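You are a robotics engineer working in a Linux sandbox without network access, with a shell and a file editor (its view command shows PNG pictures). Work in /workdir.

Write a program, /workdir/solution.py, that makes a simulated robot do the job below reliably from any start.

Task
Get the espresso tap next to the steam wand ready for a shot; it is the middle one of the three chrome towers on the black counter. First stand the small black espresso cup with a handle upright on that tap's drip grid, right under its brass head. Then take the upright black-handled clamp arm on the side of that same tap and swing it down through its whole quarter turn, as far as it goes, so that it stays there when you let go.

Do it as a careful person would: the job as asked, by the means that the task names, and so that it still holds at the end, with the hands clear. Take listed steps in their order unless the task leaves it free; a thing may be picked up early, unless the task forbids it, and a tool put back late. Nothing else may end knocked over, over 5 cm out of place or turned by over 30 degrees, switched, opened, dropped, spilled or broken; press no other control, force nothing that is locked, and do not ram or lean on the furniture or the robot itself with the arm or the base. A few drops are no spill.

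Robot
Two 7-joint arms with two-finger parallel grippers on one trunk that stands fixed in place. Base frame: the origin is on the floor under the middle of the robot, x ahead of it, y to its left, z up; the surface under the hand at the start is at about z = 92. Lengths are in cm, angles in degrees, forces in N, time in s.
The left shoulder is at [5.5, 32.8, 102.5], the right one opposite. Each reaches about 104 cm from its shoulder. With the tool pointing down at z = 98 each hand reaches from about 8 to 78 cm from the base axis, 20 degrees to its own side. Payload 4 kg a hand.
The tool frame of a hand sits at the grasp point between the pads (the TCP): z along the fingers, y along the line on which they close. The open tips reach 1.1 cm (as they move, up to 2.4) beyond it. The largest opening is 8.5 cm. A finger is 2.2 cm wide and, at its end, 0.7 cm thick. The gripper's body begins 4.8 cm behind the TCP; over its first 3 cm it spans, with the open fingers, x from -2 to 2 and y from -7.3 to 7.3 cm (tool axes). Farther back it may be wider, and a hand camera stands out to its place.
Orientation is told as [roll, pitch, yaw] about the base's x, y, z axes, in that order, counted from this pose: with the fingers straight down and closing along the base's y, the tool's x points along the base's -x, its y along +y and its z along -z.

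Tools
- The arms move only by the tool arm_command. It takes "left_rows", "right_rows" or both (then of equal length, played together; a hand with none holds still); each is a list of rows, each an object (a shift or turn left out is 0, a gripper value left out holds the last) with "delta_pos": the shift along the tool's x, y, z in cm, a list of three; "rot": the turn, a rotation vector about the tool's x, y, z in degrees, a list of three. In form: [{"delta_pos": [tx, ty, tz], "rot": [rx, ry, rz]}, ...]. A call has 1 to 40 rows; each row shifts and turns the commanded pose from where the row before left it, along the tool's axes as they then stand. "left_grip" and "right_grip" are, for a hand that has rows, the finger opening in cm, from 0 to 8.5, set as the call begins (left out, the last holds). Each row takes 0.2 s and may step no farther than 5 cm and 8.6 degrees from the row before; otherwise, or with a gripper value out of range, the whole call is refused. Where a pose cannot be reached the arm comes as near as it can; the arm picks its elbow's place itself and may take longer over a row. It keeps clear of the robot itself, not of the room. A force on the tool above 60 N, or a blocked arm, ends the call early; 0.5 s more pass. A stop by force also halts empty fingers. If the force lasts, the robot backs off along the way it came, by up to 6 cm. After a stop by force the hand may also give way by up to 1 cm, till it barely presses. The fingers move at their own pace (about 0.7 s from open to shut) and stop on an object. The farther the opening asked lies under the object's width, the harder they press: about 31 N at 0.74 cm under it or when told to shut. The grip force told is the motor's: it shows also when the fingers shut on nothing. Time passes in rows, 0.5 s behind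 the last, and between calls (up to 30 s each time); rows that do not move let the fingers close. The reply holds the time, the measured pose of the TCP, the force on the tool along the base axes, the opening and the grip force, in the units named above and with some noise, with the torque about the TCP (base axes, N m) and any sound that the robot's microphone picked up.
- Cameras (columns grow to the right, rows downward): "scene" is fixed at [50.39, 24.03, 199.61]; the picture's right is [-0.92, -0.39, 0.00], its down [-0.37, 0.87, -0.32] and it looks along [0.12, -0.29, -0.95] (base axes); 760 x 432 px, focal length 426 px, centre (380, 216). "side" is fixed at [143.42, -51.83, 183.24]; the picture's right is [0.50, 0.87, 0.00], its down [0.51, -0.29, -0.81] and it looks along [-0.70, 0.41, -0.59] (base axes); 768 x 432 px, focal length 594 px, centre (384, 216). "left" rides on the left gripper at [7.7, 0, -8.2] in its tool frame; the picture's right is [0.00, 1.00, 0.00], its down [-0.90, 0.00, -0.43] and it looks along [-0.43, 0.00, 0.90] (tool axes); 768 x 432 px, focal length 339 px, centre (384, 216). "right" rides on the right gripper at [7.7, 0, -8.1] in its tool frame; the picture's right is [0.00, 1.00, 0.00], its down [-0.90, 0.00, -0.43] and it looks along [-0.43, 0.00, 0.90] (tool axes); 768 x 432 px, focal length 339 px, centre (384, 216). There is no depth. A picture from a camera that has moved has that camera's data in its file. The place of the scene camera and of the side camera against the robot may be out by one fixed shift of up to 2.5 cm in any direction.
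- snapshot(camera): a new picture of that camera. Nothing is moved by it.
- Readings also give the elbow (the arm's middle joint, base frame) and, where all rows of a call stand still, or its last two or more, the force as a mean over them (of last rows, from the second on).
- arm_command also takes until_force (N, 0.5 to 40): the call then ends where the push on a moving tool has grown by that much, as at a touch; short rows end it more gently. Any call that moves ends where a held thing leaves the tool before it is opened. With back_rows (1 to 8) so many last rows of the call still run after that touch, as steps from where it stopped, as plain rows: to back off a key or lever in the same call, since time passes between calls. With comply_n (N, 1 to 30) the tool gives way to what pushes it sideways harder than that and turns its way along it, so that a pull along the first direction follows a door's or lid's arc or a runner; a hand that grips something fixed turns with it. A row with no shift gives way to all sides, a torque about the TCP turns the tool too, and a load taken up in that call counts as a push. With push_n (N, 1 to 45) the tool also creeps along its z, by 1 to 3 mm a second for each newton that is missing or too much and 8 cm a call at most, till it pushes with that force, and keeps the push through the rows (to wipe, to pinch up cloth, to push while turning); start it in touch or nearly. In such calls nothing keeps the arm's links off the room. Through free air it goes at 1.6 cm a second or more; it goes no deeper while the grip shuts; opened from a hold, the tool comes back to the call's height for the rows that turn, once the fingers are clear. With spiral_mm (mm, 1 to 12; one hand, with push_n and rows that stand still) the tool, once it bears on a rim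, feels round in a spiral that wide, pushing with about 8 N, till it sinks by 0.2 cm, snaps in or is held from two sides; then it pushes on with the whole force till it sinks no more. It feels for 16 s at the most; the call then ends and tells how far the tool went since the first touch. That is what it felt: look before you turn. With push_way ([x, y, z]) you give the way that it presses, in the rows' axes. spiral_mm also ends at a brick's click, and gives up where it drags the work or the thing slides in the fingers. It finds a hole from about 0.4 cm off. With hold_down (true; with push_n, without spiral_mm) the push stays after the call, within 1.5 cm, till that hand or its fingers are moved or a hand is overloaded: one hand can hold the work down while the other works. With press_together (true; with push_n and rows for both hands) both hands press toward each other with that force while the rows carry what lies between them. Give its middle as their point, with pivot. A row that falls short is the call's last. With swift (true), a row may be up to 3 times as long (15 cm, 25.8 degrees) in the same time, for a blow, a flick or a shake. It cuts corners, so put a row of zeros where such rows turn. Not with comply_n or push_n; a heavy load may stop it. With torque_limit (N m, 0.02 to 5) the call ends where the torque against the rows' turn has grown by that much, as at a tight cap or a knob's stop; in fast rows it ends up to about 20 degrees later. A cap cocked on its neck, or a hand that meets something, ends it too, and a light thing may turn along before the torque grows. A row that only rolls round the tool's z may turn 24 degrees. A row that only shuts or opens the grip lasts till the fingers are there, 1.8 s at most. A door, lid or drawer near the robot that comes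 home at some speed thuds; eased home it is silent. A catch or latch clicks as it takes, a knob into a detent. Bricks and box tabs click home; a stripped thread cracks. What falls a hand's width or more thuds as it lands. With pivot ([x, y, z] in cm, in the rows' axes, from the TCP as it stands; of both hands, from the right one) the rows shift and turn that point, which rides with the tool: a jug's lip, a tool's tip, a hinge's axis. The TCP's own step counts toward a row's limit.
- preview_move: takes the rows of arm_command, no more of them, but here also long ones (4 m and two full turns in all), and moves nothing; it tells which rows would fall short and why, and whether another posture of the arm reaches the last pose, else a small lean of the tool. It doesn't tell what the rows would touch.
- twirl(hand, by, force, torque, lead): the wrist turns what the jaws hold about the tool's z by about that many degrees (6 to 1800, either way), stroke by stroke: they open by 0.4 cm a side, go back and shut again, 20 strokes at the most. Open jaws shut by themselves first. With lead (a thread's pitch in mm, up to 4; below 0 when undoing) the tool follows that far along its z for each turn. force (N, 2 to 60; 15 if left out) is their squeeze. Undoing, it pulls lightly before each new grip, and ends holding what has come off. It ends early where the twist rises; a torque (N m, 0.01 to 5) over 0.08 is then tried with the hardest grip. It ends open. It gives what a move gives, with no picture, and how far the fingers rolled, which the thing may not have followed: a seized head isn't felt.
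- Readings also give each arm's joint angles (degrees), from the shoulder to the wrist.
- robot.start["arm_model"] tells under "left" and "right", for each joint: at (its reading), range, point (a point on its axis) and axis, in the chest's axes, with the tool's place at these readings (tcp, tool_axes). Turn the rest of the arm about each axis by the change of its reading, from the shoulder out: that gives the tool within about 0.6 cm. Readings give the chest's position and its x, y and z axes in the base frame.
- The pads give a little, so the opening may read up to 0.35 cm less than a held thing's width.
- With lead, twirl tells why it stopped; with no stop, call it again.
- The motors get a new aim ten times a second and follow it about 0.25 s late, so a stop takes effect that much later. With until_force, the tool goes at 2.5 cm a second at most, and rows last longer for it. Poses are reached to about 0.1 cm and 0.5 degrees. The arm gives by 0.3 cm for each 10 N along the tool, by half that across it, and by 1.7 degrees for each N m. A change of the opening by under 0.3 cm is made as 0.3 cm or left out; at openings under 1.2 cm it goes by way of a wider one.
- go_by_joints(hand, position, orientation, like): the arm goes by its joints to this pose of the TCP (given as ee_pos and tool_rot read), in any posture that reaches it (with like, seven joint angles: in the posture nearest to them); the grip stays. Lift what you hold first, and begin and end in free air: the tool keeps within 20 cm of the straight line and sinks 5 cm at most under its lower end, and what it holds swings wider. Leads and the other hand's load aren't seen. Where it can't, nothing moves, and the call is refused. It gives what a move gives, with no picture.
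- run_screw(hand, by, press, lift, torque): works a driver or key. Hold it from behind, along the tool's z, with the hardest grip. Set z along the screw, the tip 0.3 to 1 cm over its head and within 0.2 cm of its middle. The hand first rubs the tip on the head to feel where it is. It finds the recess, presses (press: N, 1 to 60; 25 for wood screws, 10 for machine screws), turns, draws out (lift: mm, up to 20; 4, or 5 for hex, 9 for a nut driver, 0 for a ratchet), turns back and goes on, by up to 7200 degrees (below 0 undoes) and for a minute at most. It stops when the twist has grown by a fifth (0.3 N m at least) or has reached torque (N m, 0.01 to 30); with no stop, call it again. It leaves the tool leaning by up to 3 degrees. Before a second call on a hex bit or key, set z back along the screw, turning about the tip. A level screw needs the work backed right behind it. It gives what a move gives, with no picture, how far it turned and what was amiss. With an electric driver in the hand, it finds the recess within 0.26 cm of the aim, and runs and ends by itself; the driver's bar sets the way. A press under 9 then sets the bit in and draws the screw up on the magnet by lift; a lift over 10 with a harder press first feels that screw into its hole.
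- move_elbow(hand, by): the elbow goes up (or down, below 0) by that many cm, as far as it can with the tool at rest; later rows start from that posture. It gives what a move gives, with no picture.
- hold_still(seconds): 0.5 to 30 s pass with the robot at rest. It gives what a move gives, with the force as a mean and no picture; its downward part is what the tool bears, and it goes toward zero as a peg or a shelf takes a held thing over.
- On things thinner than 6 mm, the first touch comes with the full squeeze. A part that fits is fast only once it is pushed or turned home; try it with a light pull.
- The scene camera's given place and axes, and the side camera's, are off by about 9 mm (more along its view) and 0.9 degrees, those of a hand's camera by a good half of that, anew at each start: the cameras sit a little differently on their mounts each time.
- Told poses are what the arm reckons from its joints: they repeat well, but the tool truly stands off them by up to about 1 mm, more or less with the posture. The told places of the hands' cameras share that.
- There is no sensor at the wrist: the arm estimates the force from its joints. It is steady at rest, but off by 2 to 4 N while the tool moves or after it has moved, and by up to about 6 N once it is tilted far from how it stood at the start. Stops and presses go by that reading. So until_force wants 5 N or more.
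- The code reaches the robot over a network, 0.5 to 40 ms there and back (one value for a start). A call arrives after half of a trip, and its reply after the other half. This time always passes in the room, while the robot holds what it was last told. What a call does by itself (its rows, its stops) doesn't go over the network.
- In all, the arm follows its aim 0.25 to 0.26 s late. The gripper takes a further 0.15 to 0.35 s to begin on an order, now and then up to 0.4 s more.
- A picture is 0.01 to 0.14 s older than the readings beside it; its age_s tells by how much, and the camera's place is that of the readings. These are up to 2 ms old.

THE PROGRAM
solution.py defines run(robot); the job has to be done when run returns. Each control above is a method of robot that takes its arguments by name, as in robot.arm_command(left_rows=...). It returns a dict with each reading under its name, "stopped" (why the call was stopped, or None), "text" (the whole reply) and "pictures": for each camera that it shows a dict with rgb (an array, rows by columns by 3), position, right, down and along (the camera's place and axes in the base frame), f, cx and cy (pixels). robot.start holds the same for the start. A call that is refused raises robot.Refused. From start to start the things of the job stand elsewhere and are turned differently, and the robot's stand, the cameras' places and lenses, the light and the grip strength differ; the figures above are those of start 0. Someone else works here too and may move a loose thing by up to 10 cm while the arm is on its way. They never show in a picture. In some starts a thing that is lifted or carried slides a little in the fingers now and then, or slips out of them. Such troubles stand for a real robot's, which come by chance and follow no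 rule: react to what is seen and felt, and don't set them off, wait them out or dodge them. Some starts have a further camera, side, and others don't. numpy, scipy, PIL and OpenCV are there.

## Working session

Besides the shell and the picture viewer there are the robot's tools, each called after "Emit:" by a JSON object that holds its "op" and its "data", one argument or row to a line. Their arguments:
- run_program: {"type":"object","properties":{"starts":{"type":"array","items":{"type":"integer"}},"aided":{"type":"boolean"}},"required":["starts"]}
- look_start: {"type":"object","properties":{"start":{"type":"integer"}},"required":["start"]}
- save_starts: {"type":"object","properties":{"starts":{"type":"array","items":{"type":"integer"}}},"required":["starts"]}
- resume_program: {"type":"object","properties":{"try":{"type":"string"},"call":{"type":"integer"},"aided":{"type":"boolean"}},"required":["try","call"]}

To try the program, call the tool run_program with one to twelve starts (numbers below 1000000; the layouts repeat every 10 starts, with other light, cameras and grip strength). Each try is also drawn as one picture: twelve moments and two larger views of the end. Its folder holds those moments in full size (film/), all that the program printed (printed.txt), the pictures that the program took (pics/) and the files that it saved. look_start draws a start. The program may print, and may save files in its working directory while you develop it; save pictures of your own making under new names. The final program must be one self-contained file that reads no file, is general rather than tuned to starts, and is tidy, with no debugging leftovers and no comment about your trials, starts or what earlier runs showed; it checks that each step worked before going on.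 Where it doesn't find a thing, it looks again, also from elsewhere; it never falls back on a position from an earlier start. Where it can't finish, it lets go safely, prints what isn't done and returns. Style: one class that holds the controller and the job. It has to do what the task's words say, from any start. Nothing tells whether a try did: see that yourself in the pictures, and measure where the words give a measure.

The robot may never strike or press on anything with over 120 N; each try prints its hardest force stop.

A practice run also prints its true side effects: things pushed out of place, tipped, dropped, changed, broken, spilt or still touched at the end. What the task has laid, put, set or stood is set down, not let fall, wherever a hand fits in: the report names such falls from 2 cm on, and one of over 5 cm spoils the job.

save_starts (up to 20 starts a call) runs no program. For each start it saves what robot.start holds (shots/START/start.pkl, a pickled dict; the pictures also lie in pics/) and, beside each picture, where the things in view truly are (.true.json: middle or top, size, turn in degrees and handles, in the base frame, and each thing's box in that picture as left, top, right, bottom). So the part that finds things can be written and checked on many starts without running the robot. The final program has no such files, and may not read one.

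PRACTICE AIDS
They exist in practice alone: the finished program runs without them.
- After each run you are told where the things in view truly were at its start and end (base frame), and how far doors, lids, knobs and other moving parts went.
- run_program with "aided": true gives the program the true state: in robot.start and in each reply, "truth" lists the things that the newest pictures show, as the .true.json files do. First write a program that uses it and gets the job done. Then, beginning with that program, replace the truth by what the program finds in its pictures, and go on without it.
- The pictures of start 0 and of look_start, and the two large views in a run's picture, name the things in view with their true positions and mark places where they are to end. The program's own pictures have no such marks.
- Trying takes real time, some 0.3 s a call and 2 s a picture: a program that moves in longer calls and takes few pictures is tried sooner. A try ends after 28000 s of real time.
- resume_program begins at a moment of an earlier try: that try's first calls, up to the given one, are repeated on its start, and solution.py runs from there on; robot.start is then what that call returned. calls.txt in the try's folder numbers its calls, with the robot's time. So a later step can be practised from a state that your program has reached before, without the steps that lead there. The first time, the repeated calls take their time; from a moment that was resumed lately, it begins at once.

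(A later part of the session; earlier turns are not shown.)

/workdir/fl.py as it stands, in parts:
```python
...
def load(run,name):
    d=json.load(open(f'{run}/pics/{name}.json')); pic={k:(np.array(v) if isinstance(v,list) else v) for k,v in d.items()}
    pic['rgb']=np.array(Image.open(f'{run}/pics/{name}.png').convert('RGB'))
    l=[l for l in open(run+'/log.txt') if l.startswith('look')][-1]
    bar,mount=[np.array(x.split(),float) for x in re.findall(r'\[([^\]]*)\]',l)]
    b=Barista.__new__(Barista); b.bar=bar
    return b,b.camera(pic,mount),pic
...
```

View /workdir/runs/018_start54/film.png

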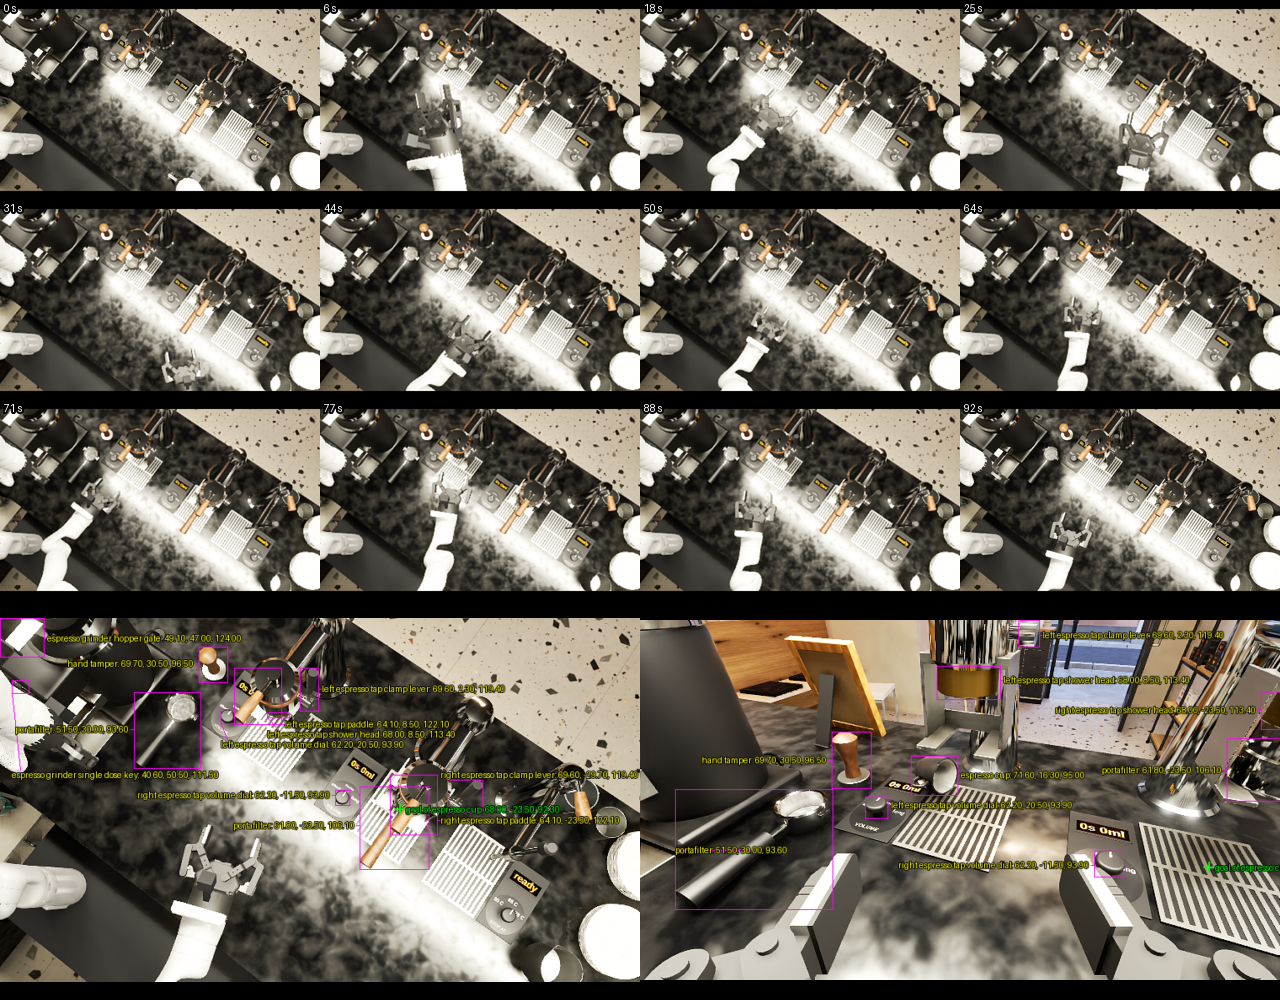

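```bash
cd /workdir; cat mont.py; python3 - <<'E'
from PIL import Image, ImageDraw
import json
names=['035','039','041','044','047','052','060','066']
W=Image.new('RGB',(1536,432*4))
for i,n in enumerate(names):
    im=Image.open(f'runs/018_start54/pics/{n}_right.png').convert('RGB')
    d=ImageDraw.Draw(im); d.text((5,5),n,fill=(255,0,0))
    W.paste(im,((i%2)*768,(i//2)*432))
    j=json.load(open(f'runs/018_start54/pics/{n}_right.json')); print(n,{k:j[k] for k in j if k in('position','along')})
W.save('v/s54.png')
E
```

```text
import sys,cv2,numpy as np
def mont(files,out,cols=2,scale=1.0,labels=None):
    ims=[]
    for i,f in enumerate(files):
        im=cv2.imread(f) if isinstance(f,str) else f.copy()
        if scale!=1: im=cv2.resize(im,None,fx=scale,fy=scale,interpolation=cv2.INTER_AREA if scale<1 else cv2.INTER_CUBIC)
        lab=labels[i] if labels else (f[-40:] if isinstance(f,str) else str(i))
        cv2.putText(im,lab,(5,15),0,0.5,(0,255,255),1)
        ims.append(im)
    H=max(i.shape[0] for i in ims);W=max(i.shape[1] for i in ims)
    rows=(len(ims)+cols-1)//cols
    M=np.zeros((rows*H,cols*W,3),np.uint8)
    for i,im in enumerate(ims):
        r,c=divmod(i,cols);M[r*H:r*H+im.shape[0],c*W:c*W+im.shape[1]]=im
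    cv2.imwrite(out,M)
if __name__=='__main__':
    mont(sys.argv[4:],sys.argv[1],int(sys.argv[2]),float(sys.argv[3]))
035 {'position': [45.45, 2.44, 111.26], 'along': [0.7366, 0.348, -0.58]}
039 {'position': [48.64, 2.15, 111.03], 'along': [0.7118, 0.4117, -0.5691]}
041 {'position': [53.31, 4.92, 107.04], 'along': [0.7183, 0.4103, -0.5619]}
044 {'position': [42.99, -1.11, 112.44], 'along': [0.7184, 0.4111, -0.5612]}
047 {'position': [45.3, 2.34, 111.34], 'along': [0.7377, 0.3462, -0.5796]}
052 {'position': [43.24, 11.48, 111.32], 'along': [0.8145, 0.0018, -0.5803]}
060 {'position': [52.52, -6.23, 111.28], 'along': [0.4687, 0.6655, -0.5809]}
066 {'position': [35.05, -2.76, 119.28], 'along': [0.7648, 0.281, -0.5797]}
```

View /workdir/v/s54.png

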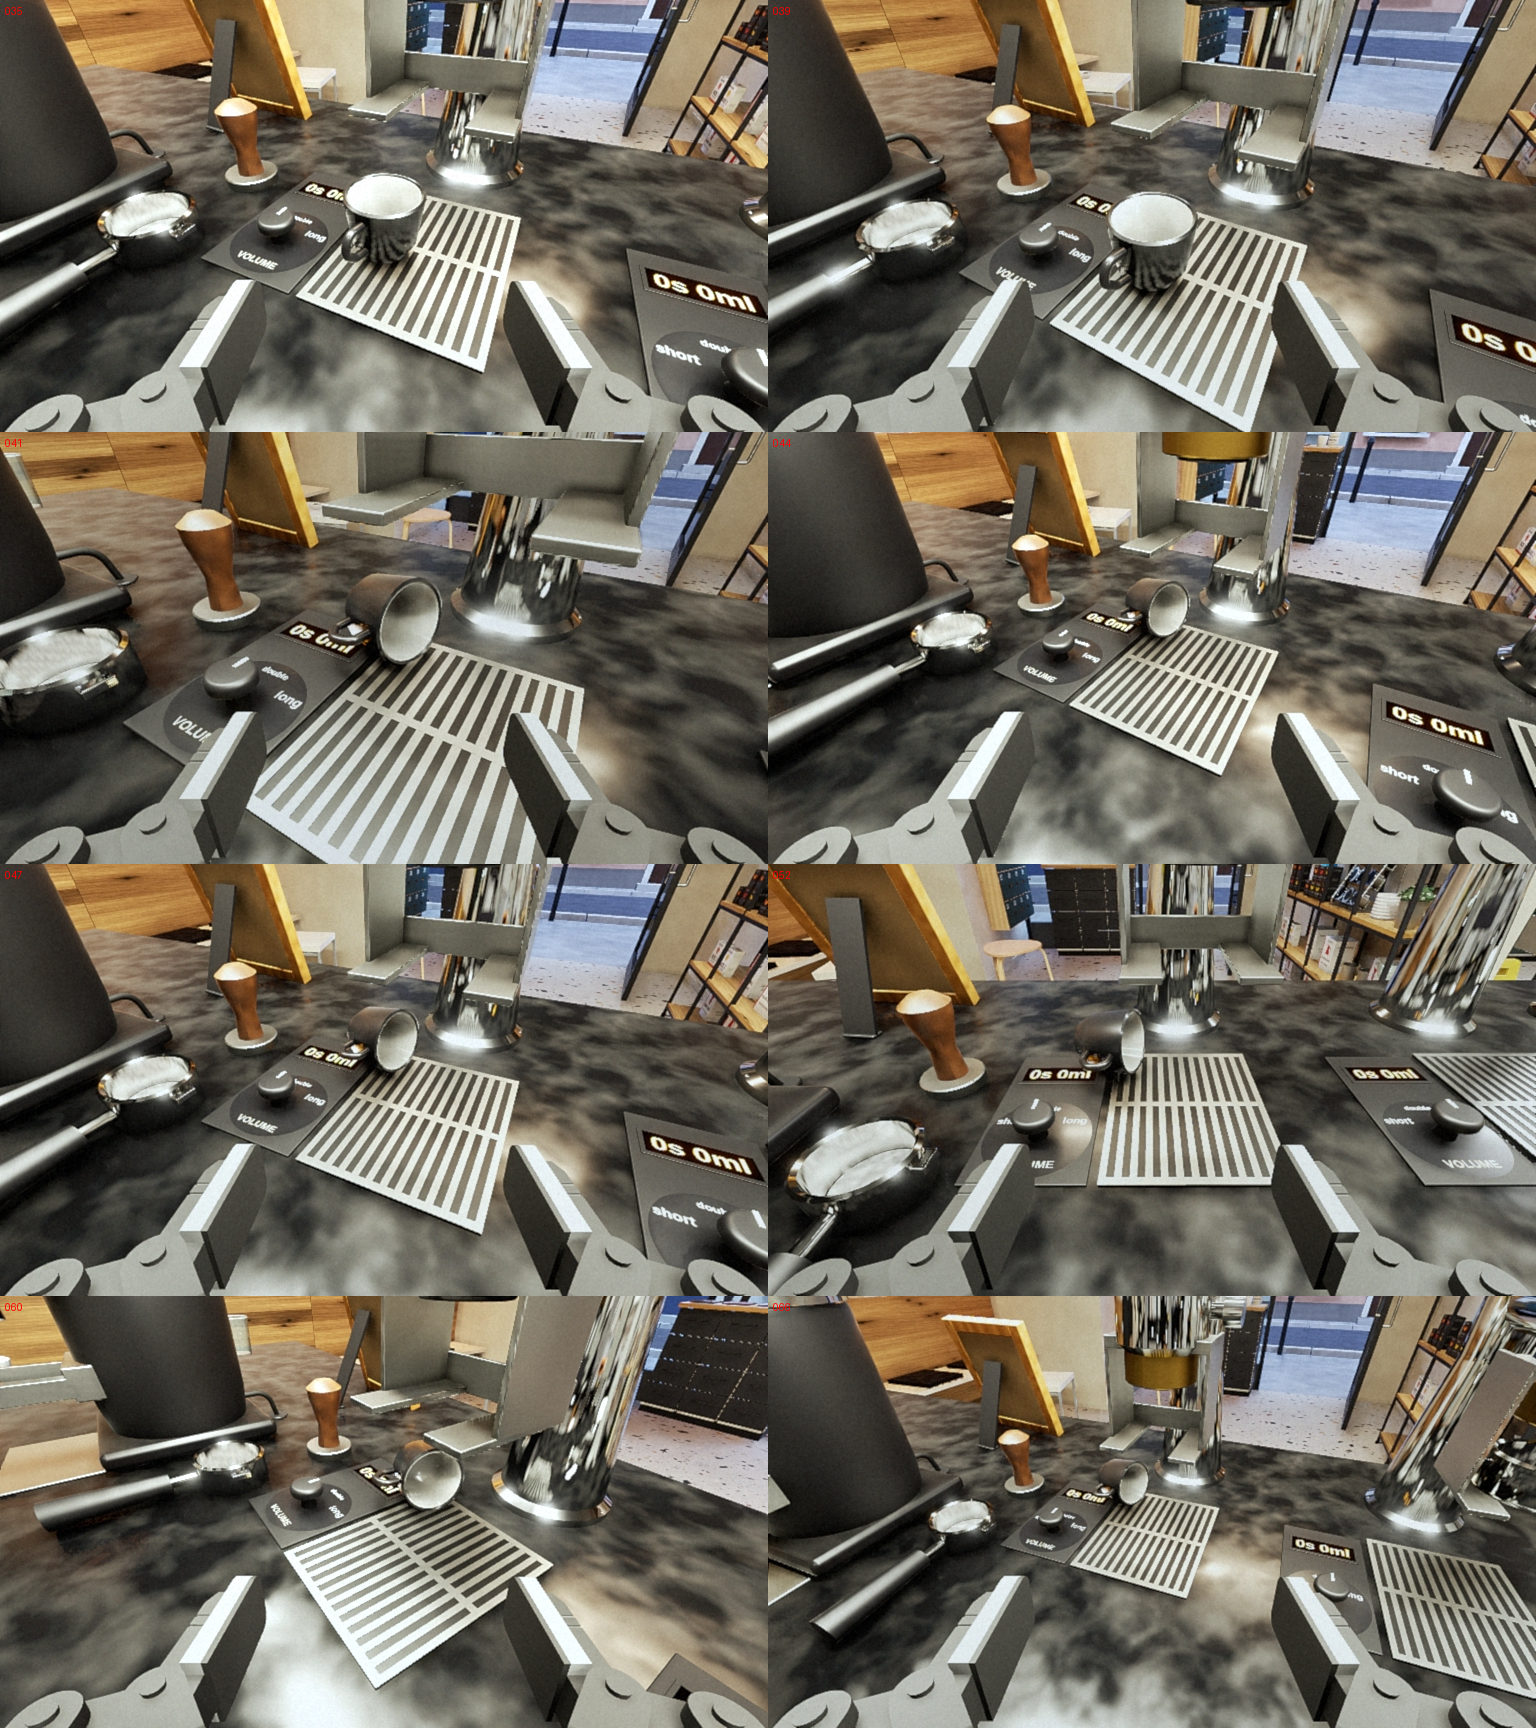

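```bash
cd /workdir; cat core.py
```

```text
"""Stand the espresso cup under the middle tap, then swing that tap's clamp arm down.

Lengths are in cm and angles in degrees. All planning is done in the bar frame: its origin
lies on the middle tap's drip grid right under the brass head, x points to the towers, z up.
"""
from itertools import product
from types import SimpleNamespace

import cv2
import numpy as np
from scipy.interpolate import CubicSpline
from scipy.optimize import least_squares
from scipy.spatial.transform import Rotation

HANDS = ("left", "right")
DOWN = np.diag([-1.0, 1.0, -1.0])  # the tool's axes at roll = pitch = yaw = 0
OPEN = 8.5
LENS = (7.7, 0.0, -8.2)  # the hand camera's place in the tool frame

# The espresso bar.
GRID_HEIGHT = 92.3
GRIDS = ((-2.0, 32.0), (-2.0, 0.0), (-2.0, -19.5))
RIB_PITCH = 13 / 12
LEVER_PIVOT = np.array([1.0, -6.2, 24.2])
LEVER_LEAN, LEVER_TRAVEL = 12.0, 85.0
LEVER_LENGTH, LEVER_HOLD = 9.5, 7.7

# The cup, and how it is held.
CUP_RADIUS, CUP_HEIGHT, CUP_HANDLE = 3.1, 5.55, 5.5
LINING_RADIUS, LINING_HEIGHT = 2.85, 5.35
HANDLE_LINE = ((2.9, 4.37), (3.6, 4.5), (4.4, 4.4), (4.85, 3.9), (4.95, 3.3), (4.65, 2.6), (4.0, 2.0),
               (3.2, 1.65), (2.5, 1.6))  # radius and height along the middle of the handle's tube
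DIRECTIONS = np.arange(0, 360, 3.0)
HOLD_DIPS = (9, 3, 20, 15, 30)
FULL_HOLDS, TIP_HOLDS = (0.2, 0.6, 1.0, 1.4), (1.9, 2.4)  # how far beyond the TCP the cup's axis lies
LIFT = 1.1
UNDER_HEAD = 1.2  # how far off the head's axis the cup may stand at the most


def tap_solids(y):
    return [
        (-4.6, 3.9, y + 2.2, y + 5.1, 11.7, 12.3, 0), (-4.6, 3.9, y - 5.1, y - 2.2, 11.7, 12.3, 0),  # rails
        (-2.2, 3.9, y - 5.2, y + 5.2, 11.7, 22.5, 0),  # fork
        (0, 0, y, y, 17.2, 28.5, 4.6), (0, 0, y, y, 28, 30.6, 1.3),  # head
        (-10.6, 0, y - 1.2, y + 1.2, 28.7, 31.1, 0),  # paddle
        (-0.1, 2.1, y - 7.2, y, 23.1, 25.3, 0),  # hub of the clamp arm
        (0, 16, y - 2.5, y + 2.5, 20, 27, 0), (16.5, 16.5, y, y, 0, 32, 5.5),  # tower
        (-5.8, -5.8, y + 12, y + 12, 0, 2.6, 1.6),  # dial
    ]


# Solids are (x from, x to, y from, y to, z from, z to, radius added all round in x and y).
SOLIDS = tap_solids(0) + tap_solids(32) + [
    (1, 3, 25.8, 25.8, 24, 34, 0.9),  # the other tap's clamp arm
    (0, 0, 0, 0, 12.2, 15.4, 3.7), (-16.3, 0, -1.35, 1.35, 12.5, 15.2, 0),  # portafilter
    (0, 0, -19.5, -19.5, 9, 39.5, 1.9), (0, 16, -20.5, -19.5, 14, 32, 3.5),  # steam wand and tower
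    (-5.8, -5.8, -31.5, -31.5, 0, 2.6, 1.6),  # steam dial
    (-14, -11, -46.5, -44, 0, 10, 5), (-35, 40, -90, -52, 0, 8, 0),  # jug, saucers
    (-24, 5, 51, 58, 0, 9, 0), (-50, -5, 49, 58, 0, 3, 0),  # where tamper and spare portafilter may be
    (-50, 40, 59, 200, 0, 75, 0),  # where the grinder may be
]


class Unfinished(Exception):
    """A step could not be done."""


def turn(axis, angle):
    return Rotation.from_euler(axis, angle, degrees=True).as_matrix()


def unit(vector):
    return vector / np.linalg.norm(vector, axis=-1, keepdims=True)


def heading(angle):
    angle = np.radians(angle)
    return np.stack([np.cos(angle), np.sin(angle), 0 * angle], -1)


def wrap(angle):
    return (angle + 180) % 360 - 180


def aim(yaw, dip):
    """Tool axes with the fingers pointing to yaw, dip below level, and the camera on top."""
    return turn("z", yaw) @ turn("y", dip) @ np.array([[0.0, 0, 1], [0, -1, 0], [1, 0, 0]])


def route(poses, step=1.5, swing=3.0):
    """Places and axes of the tool in small steps along straight legs through these poses."""
    places, axes = [poses[0][0]], [poses[0][1]]
    for (p0, r0), (p1, r1) in zip(poses, poses[1:]):
        spin = Rotation.from_matrix(r0.T @ r1).as_rotvec(degrees=True)
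        count = int(max(np.linalg.norm(p1 - p0) / step, np.linalg.norm(spin) / swing)) + 1
        share = np.arange(1, count + 1)[:, None] / count
        places += list(p0 + share * (p1 - p0))
        axes += list(r0 @ Rotation.from_rotvec(share * spin, degrees=True).as_matrix())
    return np.array(places), np.array(axes)


def shifted(pose, back=0.0, up=0.0):
    """The pose drawn back along its fingers and raised."""
    return pose[0] - back * pose[1][:, 2] + (0, 0, up), pose[1]


def fingertip(opening):
    """How far the tips reach beyond the TCP."""
    return 2.4 - 5.7 + np.sqrt(5.7 ** 2 - (opening / 2 - 0.55) ** 2)


def hand_balls(opening):
    """Balls (x, y, z, radius in the tool frame) that fill gripper, cameras and wrist."""
    half, tip = opening / 2, fingertip(opening)
    outer = np.linspace((half + 2.4, tip - 5), (5.3 + 0.11 * opening, -6.1 - 0.31 * opening), 5)
    inner = np.linspace((half + 0.8, tip - 4.5), (1.3, -7.7), 4)
    balls = []
    for a, b in product((-1, 1), repeat=2):
        balls += [(0.6 * a, b * (half + 0.55), tip - z, 0.55) for z in (0.5, 1.5, 2.5, 3.5)]
        balls += [(0.75 * a, b * y, z, 0.75) for y, z in outer]
        balls += [(1.3 * a, b * y, z, 0.7) for y, z in inner]
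    balls += [(0, y, z, 2.0) for y, z in ((0, -6.9), (-2, -8), (2, -8))]
    balls += [(x, y, z, 0.8) for x, y, _ in 4.5 * heading(np.arange(0, 360, 22.5)) for z in (-9, -11.5)]
    balls += [(0, 0, z, 3.85) for z in np.arange(-13, -31, -2.4)]
    balls += [(x, y, z, 0.75) for y in (-0.7, 0.7)
              for x, z in ((8.3, -9.05), (6.95, -9.65), (8.9, -10.3), (7.5, -10.9))]
    balls += [(5, 0, -11.5, 0.8)]
    balls += [(6, y, z, 1.55) for y in np.linspace(-3.1, 3.1, 5) for z in (-14.3, -15.7)]
    return np.array(balls)


def lever_axis(angle):
    """The direction from the pivot along the clamp arm when it is swung down by this angle."""
    return turn("y", LEVER_LEAN - angle)[:, 2]


def project(camera, points):
    local = (points - camera.place) @ camera.axes
    return camera.middle + camera.f * local[..., :2] / np.maximum(local[..., 2:], 1e-3)


def sample(camera, points):
    """Brightness at points (rows by columns by 3), and whether each is in the picture."""
    pixels = (project(camera, points) - 0.5).clip(-9, 9999).astype(np.float32)
    seen = ((pixels > 0) & (pixels < np.array(camera.grey.shape[::-1]) - 1)).all(-1)
    return cv2.remap(camera.grey, pixels[..., 0], pixels[..., 1], cv2.INTER_LINEAR) * seen, seen


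def sheet(middle, half, cell, height=0.0):
    """A level raster of points; rows run with x and columns with y."""
    xs, ys = (m + cell * np.arange(-round(h / cell), round(h / cell) + 1) for m, h in zip(middle, half))
    return np.stack(np.meshgrid(xs, ys, [height], indexing="ij"), -1)[:, :, 0]


def grid_pattern(points):
    """The brightness that the drip grids should have at these points."""
    shade = np.full(points.shape[:2], 55.0, np.float32)
    for x, y in GRIDS:
        u, v = abs(points[..., 0] - x), abs(points[..., 1] - y)
        slot = (u > 0.4) & (u < 7.8) & (v < 6.4) & (abs(v % RIB_PITCH - RIB_PITCH / 2) < 0.265)
        shade[(u < 8.5) & (v < 6.8) & ~slot] = 200
    return shade


def ribs(image, cell, contrast):
    """1 on bright ribs that run with x and are spaced like those of a drip grid, else 0."""
    image = cv2.blur(image, (1, 7))
    half = round(RIB_PITCH / 2 / cell)
    beside = np.maximum(np.roll(image, half, 1), np.roll(image, -half, 1))
    return np.clip((image - beside) / (image + 20) / contrast - 0.3, 0, 1)


class Barista:
    """The controller and the job."""

    def __init__(self, robot):
        self.robot = robot
        self.readings = robot.start
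        self.arms = {hand: self.read_arm(hand) for hand in HANDS}
        self.bar = np.array([0.0, 0.0, GRID_HEIGHT, 0.0])  # x, y, z and yaw in the base frame
        self.mounts = {hand: np.zeros(6) for hand in HANDS}
        self.views = []
        self.solids = np.array(SOLIDS, float)
        self.hand = None
        self.cup = None
        self.seat = None  # where the held cup's foot is in the tool frame
        self.lever_angle = 0.0

    # ---- Kinematics ----

    def read_arm(self, hand):
        model = self.readings["arm_model"][hand]
        chest, origin = np.array(self.readings["chest axes"]).T, np.array(self.readings["chest position"])
        axes = unit(np.array(model["axis"]) @ chest.T)
        return SimpleNamespace(
            at=np.array(model["at"]), limits=np.array(model["range"]).T, axes=axes,
            cross=np.cross(np.eye(3), axes[:, None]), points=np.array(model["point"]) @ chest.T + origin,
            tcp=chest @ model["tcp"] + origin,
            tool=Rotation.from_matrix(chest @ np.array(model["tool_axes"]).T).as_matrix())

    def joints(self, hand):
        return np.array(self.readings[f"{hand}_joint angles"])

    def opening(self, hand):
        return self.readings[f"{hand}_opening"]

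    def pose(self, hand):
        back = turn("z", -self.bar[3])
        return (back @ (self.readings[f"{hand}_ee_pos"] - self.bar[:3]),
                back @ turn("xyz", self.readings[f"{hand}_tool_rot"]) @ DOWN)

    def forward(self, hand, postures):
        """Tool places, tool axes, joint places and joint axes for rows of joint angles."""
        arm, count = self.arms[hand], len(postures)
        rotation = np.tile(turn("z", -self.bar[3]), (count, 1, 1))
        shift = -rotation @ self.bar[:3]
        angles = np.radians(postures - arm.at)[:, :, None, None]
        steps = np.eye(3) + np.sin(angles) * arm.cross + (1 - np.cos(angles)) * (arm.cross @ arm.cross)
        points, axes = np.empty((2, count, 7, 3))
        for i in range(7):
            points[:, i], axes[:, i] = rotation @ arm.points[i] + shift, rotation @ arm.axes[i]
            rotation = rotation @ steps[:, i]
            shift = points[:, i] - rotation @ arm.points[i]
        return rotation @ arm.tcp + shift, rotation @ arm.tool, points, axes

    def inverse(self, hand, postures, pose, rounds, fixed=()):
        """Bring postures to a pose by the least joint motion, as the arm does; also their misses."""
        low, high = self.arms[hand].limits
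        for _ in range(rounds):
            place, tool, points, axes = self.forward(hand, postures)
            miss = np.c_[pose[0] - place, 30 * Rotation.from_matrix(pose[1] @ tool.swapaxes(1, 2)).as_rotvec()]
            slopes = np.concatenate([np.cross(axes, place[:, None] - points), 30 * axes], 2)
            slopes[:, list(fixed)] = 0
            change = np.degrees(slopes @ np.linalg.solve(
                slopes.swapaxes(1, 2) @ slopes + np.eye(6), miss[..., None]))[..., 0]
            change /= np.maximum(1, abs(change).max(1, keepdims=True) / 20)
            postures = np.clip(postures + change, low + 2.5, high - 2.5)
        return postures, np.linalg.norm(miss, axis=1)

    def postures(self, hand, pose):
        """Postures with a raised elbow that reach a pose, the most natural first."""
        wrist = shifted(pose, back=31)[0] - self.forward(hand, self.joints(hand)[None])[2][0, 1]
        if not 25.5 < np.linalg.norm(wrist) < 72:
            return np.empty((0, 7))
        base = (np.degrees(np.arctan2(wrist[1], wrist[0])) + self.bar[3]) * self.arms[hand].axes[0, 2]
        seeds = np.array([(base, 40, swivel, 100, 0, -50, 0) for swivel in (0, 20, -20, 45, -45)], float)
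        found, miss = self.inverse(hand, seeds, pose, 25, fixed=[2])
        return found[miss < 0.05]

    # ---- Clearance ----

    def gap(self, middles, radii, solids=()):
        """For each row of balls, their least distance from the counter and what stands on it."""
        solids = np.vstack([self.solids, *solids])
        low, high, rounding = solids[:, 0:6:2], solids[:, 1:6:2], solids[:, 6]
        every = middles.reshape(-1, 3)
        near = ((low - 16 < every.max(0)) & (high + 16 > every.min(0))).all(1)
        out = np.maximum(low[near] - middles[..., None, :], middles[..., None, :] - high[near]).clip(0)
        flat = (np.hypot(out[..., 0], out[..., 1]) - rounding[near]).clip(0)
        distance = np.minimum(np.hypot(flat, out[..., 2]).min(-1, initial=99), middles[..., 2] + 0.3)
        return (distance - radii).min(-1)

    def loose_solids(self, cup=True, lever=True):
        """The cup where it was last seen and the clamp arm as it now stands."""
        solids = []
        if cup and self.cup is not None and self.seat is None:
            x, y, _ = self.cup.place
            solids.append((x, x, y, y, 0, CUP_HEIGHT, CUP_HANDLE))
        if lever:
            for reach in (3, 5, 7, 9):
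                x, y, z = LEVER_PIVOT + reach * lever_axis(self.lever_angle)
                solids.append((x, x, y, y, z - 1, z + 1, 1))
        return solids

    def hand_gaps(self, path, opening, solids=(), load=()):
        balls = np.vstack([hand_balls(opening), *load])
        return self.gap(path[0][:, None] + balls[:, :3] @ path[1].swapaxes(1, 2), balls[:, 3], solids)

    def arm_balls(self, hand, postures):
        """Balls along upper arm, forearm and hand."""
        place, _, points, _ = self.forward(hand, postures)
        ends = points[:, 1], points[:, 3], points[:, 5], place
        middles = [a + (b - a) * s for a, b in zip(ends, ends[1:]) for s in np.arange(1, 7) / 6]
        return np.stack(middles, 1), np.array([4.8] * 5 + [6.0] + [4.2] * 5 + [5.2] + [4.5] * 2 + [8.0] * 4)

    def arm_gaps(self, hand, postures):
        """Least distance of the links from the room, and of the whole arm from the parked one."""
        middles, radii = self.arm_balls(hand, postures)
        other = HANDS[hand == "left"]
        theirs, their_radii = self.arm_balls(other, self.arms[other].at[None])
        between = np.linalg.norm(middles[:, :, None] - theirs[0], axis=-1) - radii[:, None] - their_radii
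        return np.minimum(self.gap(middles[:, 2:12], radii[2:12]), between.min((1, 2)))

    def hidden(self, hand, place):
        """Whether part of the bar stands between a hand's camera and the rim of a cup at this place."""
        tcp, axes = self.pose(hand)
        rim = place + (0, 0, LINING_HEIGHT) + LINING_RADIUS * heading(np.arange(0, 360, 30.0))
        return self.gap(np.linspace(tcp + axes @ LENS, rim, 40).reshape(1, -1, 3), 0.1)[0] < 0

    def rehearse(self, hand, postures, path):
        """Those postures from which the arm follows a path freely."""
        starts, trail = postures, []
        for pose in zip(*path):
            if not len(starts):
                return starts
            postures, miss = self.inverse(hand, postures, pose, 3)
            good = (miss < 0.15) & (abs(postures[:, 5]) > 12) & (postures[:, 3] > 15)
            starts, postures = starts[good], postures[good]
            trail = [earlier[good] for earlier in trail] + [postures]
        return starts[np.array([self.arm_gaps(hand, own).min() > 1.2 for own in np.stack(trail, 1)], bool)]

    # ---- Planning ----

    @staticmethod
    def cup_pose(place, yaw, dip, depth, up=0.0):
        """The tool's pose, as low as its body allows, with a cup at this place depth beyond the TCP."""
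        height = max(4.4, 5.77 - 0.15 * dip)
        return shifted((np.array([place[0], place[1], height]), aim(yaw, dip)), depth, up)

    @staticmethod
    def approach(grasp):
        """The poses from free air to a grasp on the cup."""
        return [shifted(grasp, 12, 3.5), shifted(grasp, 6.5, 0.5), grasp]

    def handle_room(self, yaw, depth):
        """The room to expect between the hand and the cup's handle, by all that was seen of it."""
        odds = np.exp((self.cup.votes - self.cup.votes.max()) / 0.25)
        along, across, _ = heading(abs(wrap(DIRECTIONS - yaw))).T
        beyond = along * CUP_RADIUS - across * (fingertip(2 * CUP_RADIUS) - depth) - 0.5
        between = np.minimum(OPEN / 2 - 0.4 - across * CUP_HANDLE, 5.1 + depth + along * CUP_HANDLE)
        return odds @ np.where(along > 0, beyond, between).clip(-1, 0.7) / odds.sum()

    def grasps(self, dip, depths):
        """Ways to take the cup from the side, as (yaw, depth), the roomiest first."""
        rated = []
        for yaw, depth in product(range(-70, 75, 5), depths):
            path = route(self.approach(self.cup_pose(self.cup.place, yaw, dip, depth)))
            gap = self.hand_gaps(path, OPEN, self.loose_solids(cup=False)).min()
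            if gap > (0.42 if depth in FULL_HOLDS else 0.3):
                rated.append((min(gap, 1.0) + self.handle_room(yaw, depth) - 0.5 * depth - abs(yaw - 20) / 400,
                              yaw, depth))
        return [way[1:] for way in sorted(rated, reverse=True)]

    def carries(self, yaw, dip, depth):
        """Low paths for the held cup: out, along the front and in under the head; lastly only out."""
        place, home = self.cup.place, (0, 0)
        tcp, axes = self.cup_pose(place, yaw, dip, depth)
        handle = 3.9 * heading(DIRECTIONS[self.cup.votes.argmax()])
        load = [(*(place + part + (0, 0, 3.3) - tcp) @ axes, radius) for part, radius in ((0, 3.3), (handle, 1.6))]
        solids = self.loose_solids(cup=False)

        def at(spot, facing, lift=LIFT):
            return self.cup_pose(spot, facing, dip, depth, lift)

        def gap(poses, opening=2 * CUP_RADIUS, held=load):
            return min(1.0, self.hand_gaps(route(poses), opening, solids, held).min())

        def way_out(spot, facing, lane, lifts, slants):
            back = max(0, spot[0] - lane)
            return max(([at(spot, facing, lift), at((spot[0] - back, spot[1] - back * slant), facing, max(lift, LIFT))]
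                        for lift, slant in product(lifts, np.tan(np.radians(slants)))), key=gap)

        slants = np.array([0.7, 0.35, 1, 0])
        exits = {lane: way_out(place, yaw, lane, (LIFT, 0.6 * LIFT), [*yaw * slants, 20, 40]) for lane in (-15, -18)}
        exits = {lane: leave for lane, leave in exits.items() if gap(leave) > 0.4}
        rated = []
        for facing in (-35, 35, 45, 55) if exits and depth in FULL_HOLDS else ():
            free = gap(self.approach(at(home, facing, 0)), OPEN, ())
            if np.linalg.norm(place) < 20:
                poses = max(([at(place, yaw, lift), at(home, facing)] for lift in (LIFT, 0.6 * LIFT)), key=gap)
                rated.append((min(free, gap(poses)), abs(facing - yaw) / 400, poses))
            for lane, leave in exits.items():
                enter = way_out(home, facing, lane, (LIFT,), facing * slants)[::-1]
                least = min(free, gap(leave), gap(enter))
                x, y, _ = (leave[1][0] + enter[0][0]) / 2
                for bend in (0, 25, -25):
                    poses = leave + [at((min(x, lane), y), (yaw + facing) / 2 + bend)] + enter
                    rated.append((least, abs(facing - yaw) / 400 + (abs(bend) - lane) / 100, poses))
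        for least, _, poses in sorted(rated, key=lambda way: way[1] - way[0]):
            if least > 0.4 and (len(poses) == 2 or gap(poses[1:4]) > 0.7):
                yield poses
        for lane in (-14, place[0] - 3.5, place[0] - 2)[depth in TIP_HOLDS:] if place[0] > -10 else ():
            poses = way_out(place, yaw, lane, (LIFT, 0.6 * LIFT, 3.3), [*yaw * slants, 20, 40, -20])
            standing = np.r_[poses[1][0][:2], tcp[2]], axes
            poses.append(shifted(standing, up=LIFT))
            if min(gap(poses), gap(self.approach(standing), OPEN, ())) > 0.3:
                yield poses

    def plan_cup(self, hand):
        """A grasp from which this arm can also carry the cup, with the postures to begin in."""
        for depths, dip in product((FULL_HOLDS, TIP_HOLDS), HOLD_DIPS):
            out_of_reach = set()
            for yaw, depth in self.grasps(dip, depths):
                if yaw in out_of_reach:
                    continue
                approach = self.approach(self.cup_pose(self.cup.place, yaw, dip, depth))
                starts = self.rehearse(hand, self.postures(hand, approach[0]), route(approach))
                if not len(starts):
                    out_of_reach.add(yaw)
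                    continue
                for poses in self.carries(yaw, dip, depth):
                    retreat = self.approach(shifted(poses[-1], up=-LIFT))[::-1]
                    able = self.rehearse(hand, starts, route(approach + poses + retreat, 2.5, 5))
                    if len(able):
                        return SimpleNamespace(yaw=yaw, hold=(dip, depth), carry=poses, postures=able)
                    out_of_reach.add(yaw)
        return None

    @staticmethod
    def lever_pose(angle, yaw, dip, follow):
        """The pose that holds the clamp arm at this angle; the hand follows a share of its turn."""
        along = lever_axis(angle)
        fingers = turn("y", -follow * angle) @ aim(yaw, dip)[:, 2]
        closing = unit(np.cross(fingers, along))
        return LEVER_PIVOT + LEVER_HOLD * along - 0.7 * fingers, np.c_[np.cross(closing, fingers), closing, fingers]

    def plan_lever(self, hand):
        """How this arm can hold the clamp arm through its swing, turning with it as far as it can."""
        solids = self.loose_solids(lever=False)
        for follow, yaw, dip in product((0.7, 0.55, 0.4, 0.2), (25, 35, 18), (40, 30, 50, 20)):
            swing = [self.lever_pose(a, yaw, dip, follow) for a in np.linspace(self.lever_angle, LEVER_TRAVEL + 5, 16)]
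            come, leave = [shifted(swing[0], 9), swing[0]], [swing[-1], shifted(swing[-1], 9)]
            if min(self.hand_gaps(route(poses), opening, solids).min()
                   for poses, opening in ((come, 4.5), (swing, 1.5), (leave, 3.5))) > 0.8:
                able = self.rehearse(hand, self.postures(hand, come[0]), route(come + swing + leave, 2.5, 7))
                if len(able):
                    return SimpleNamespace(hold=(yaw, dip, follow), postures=able)
        return None
```

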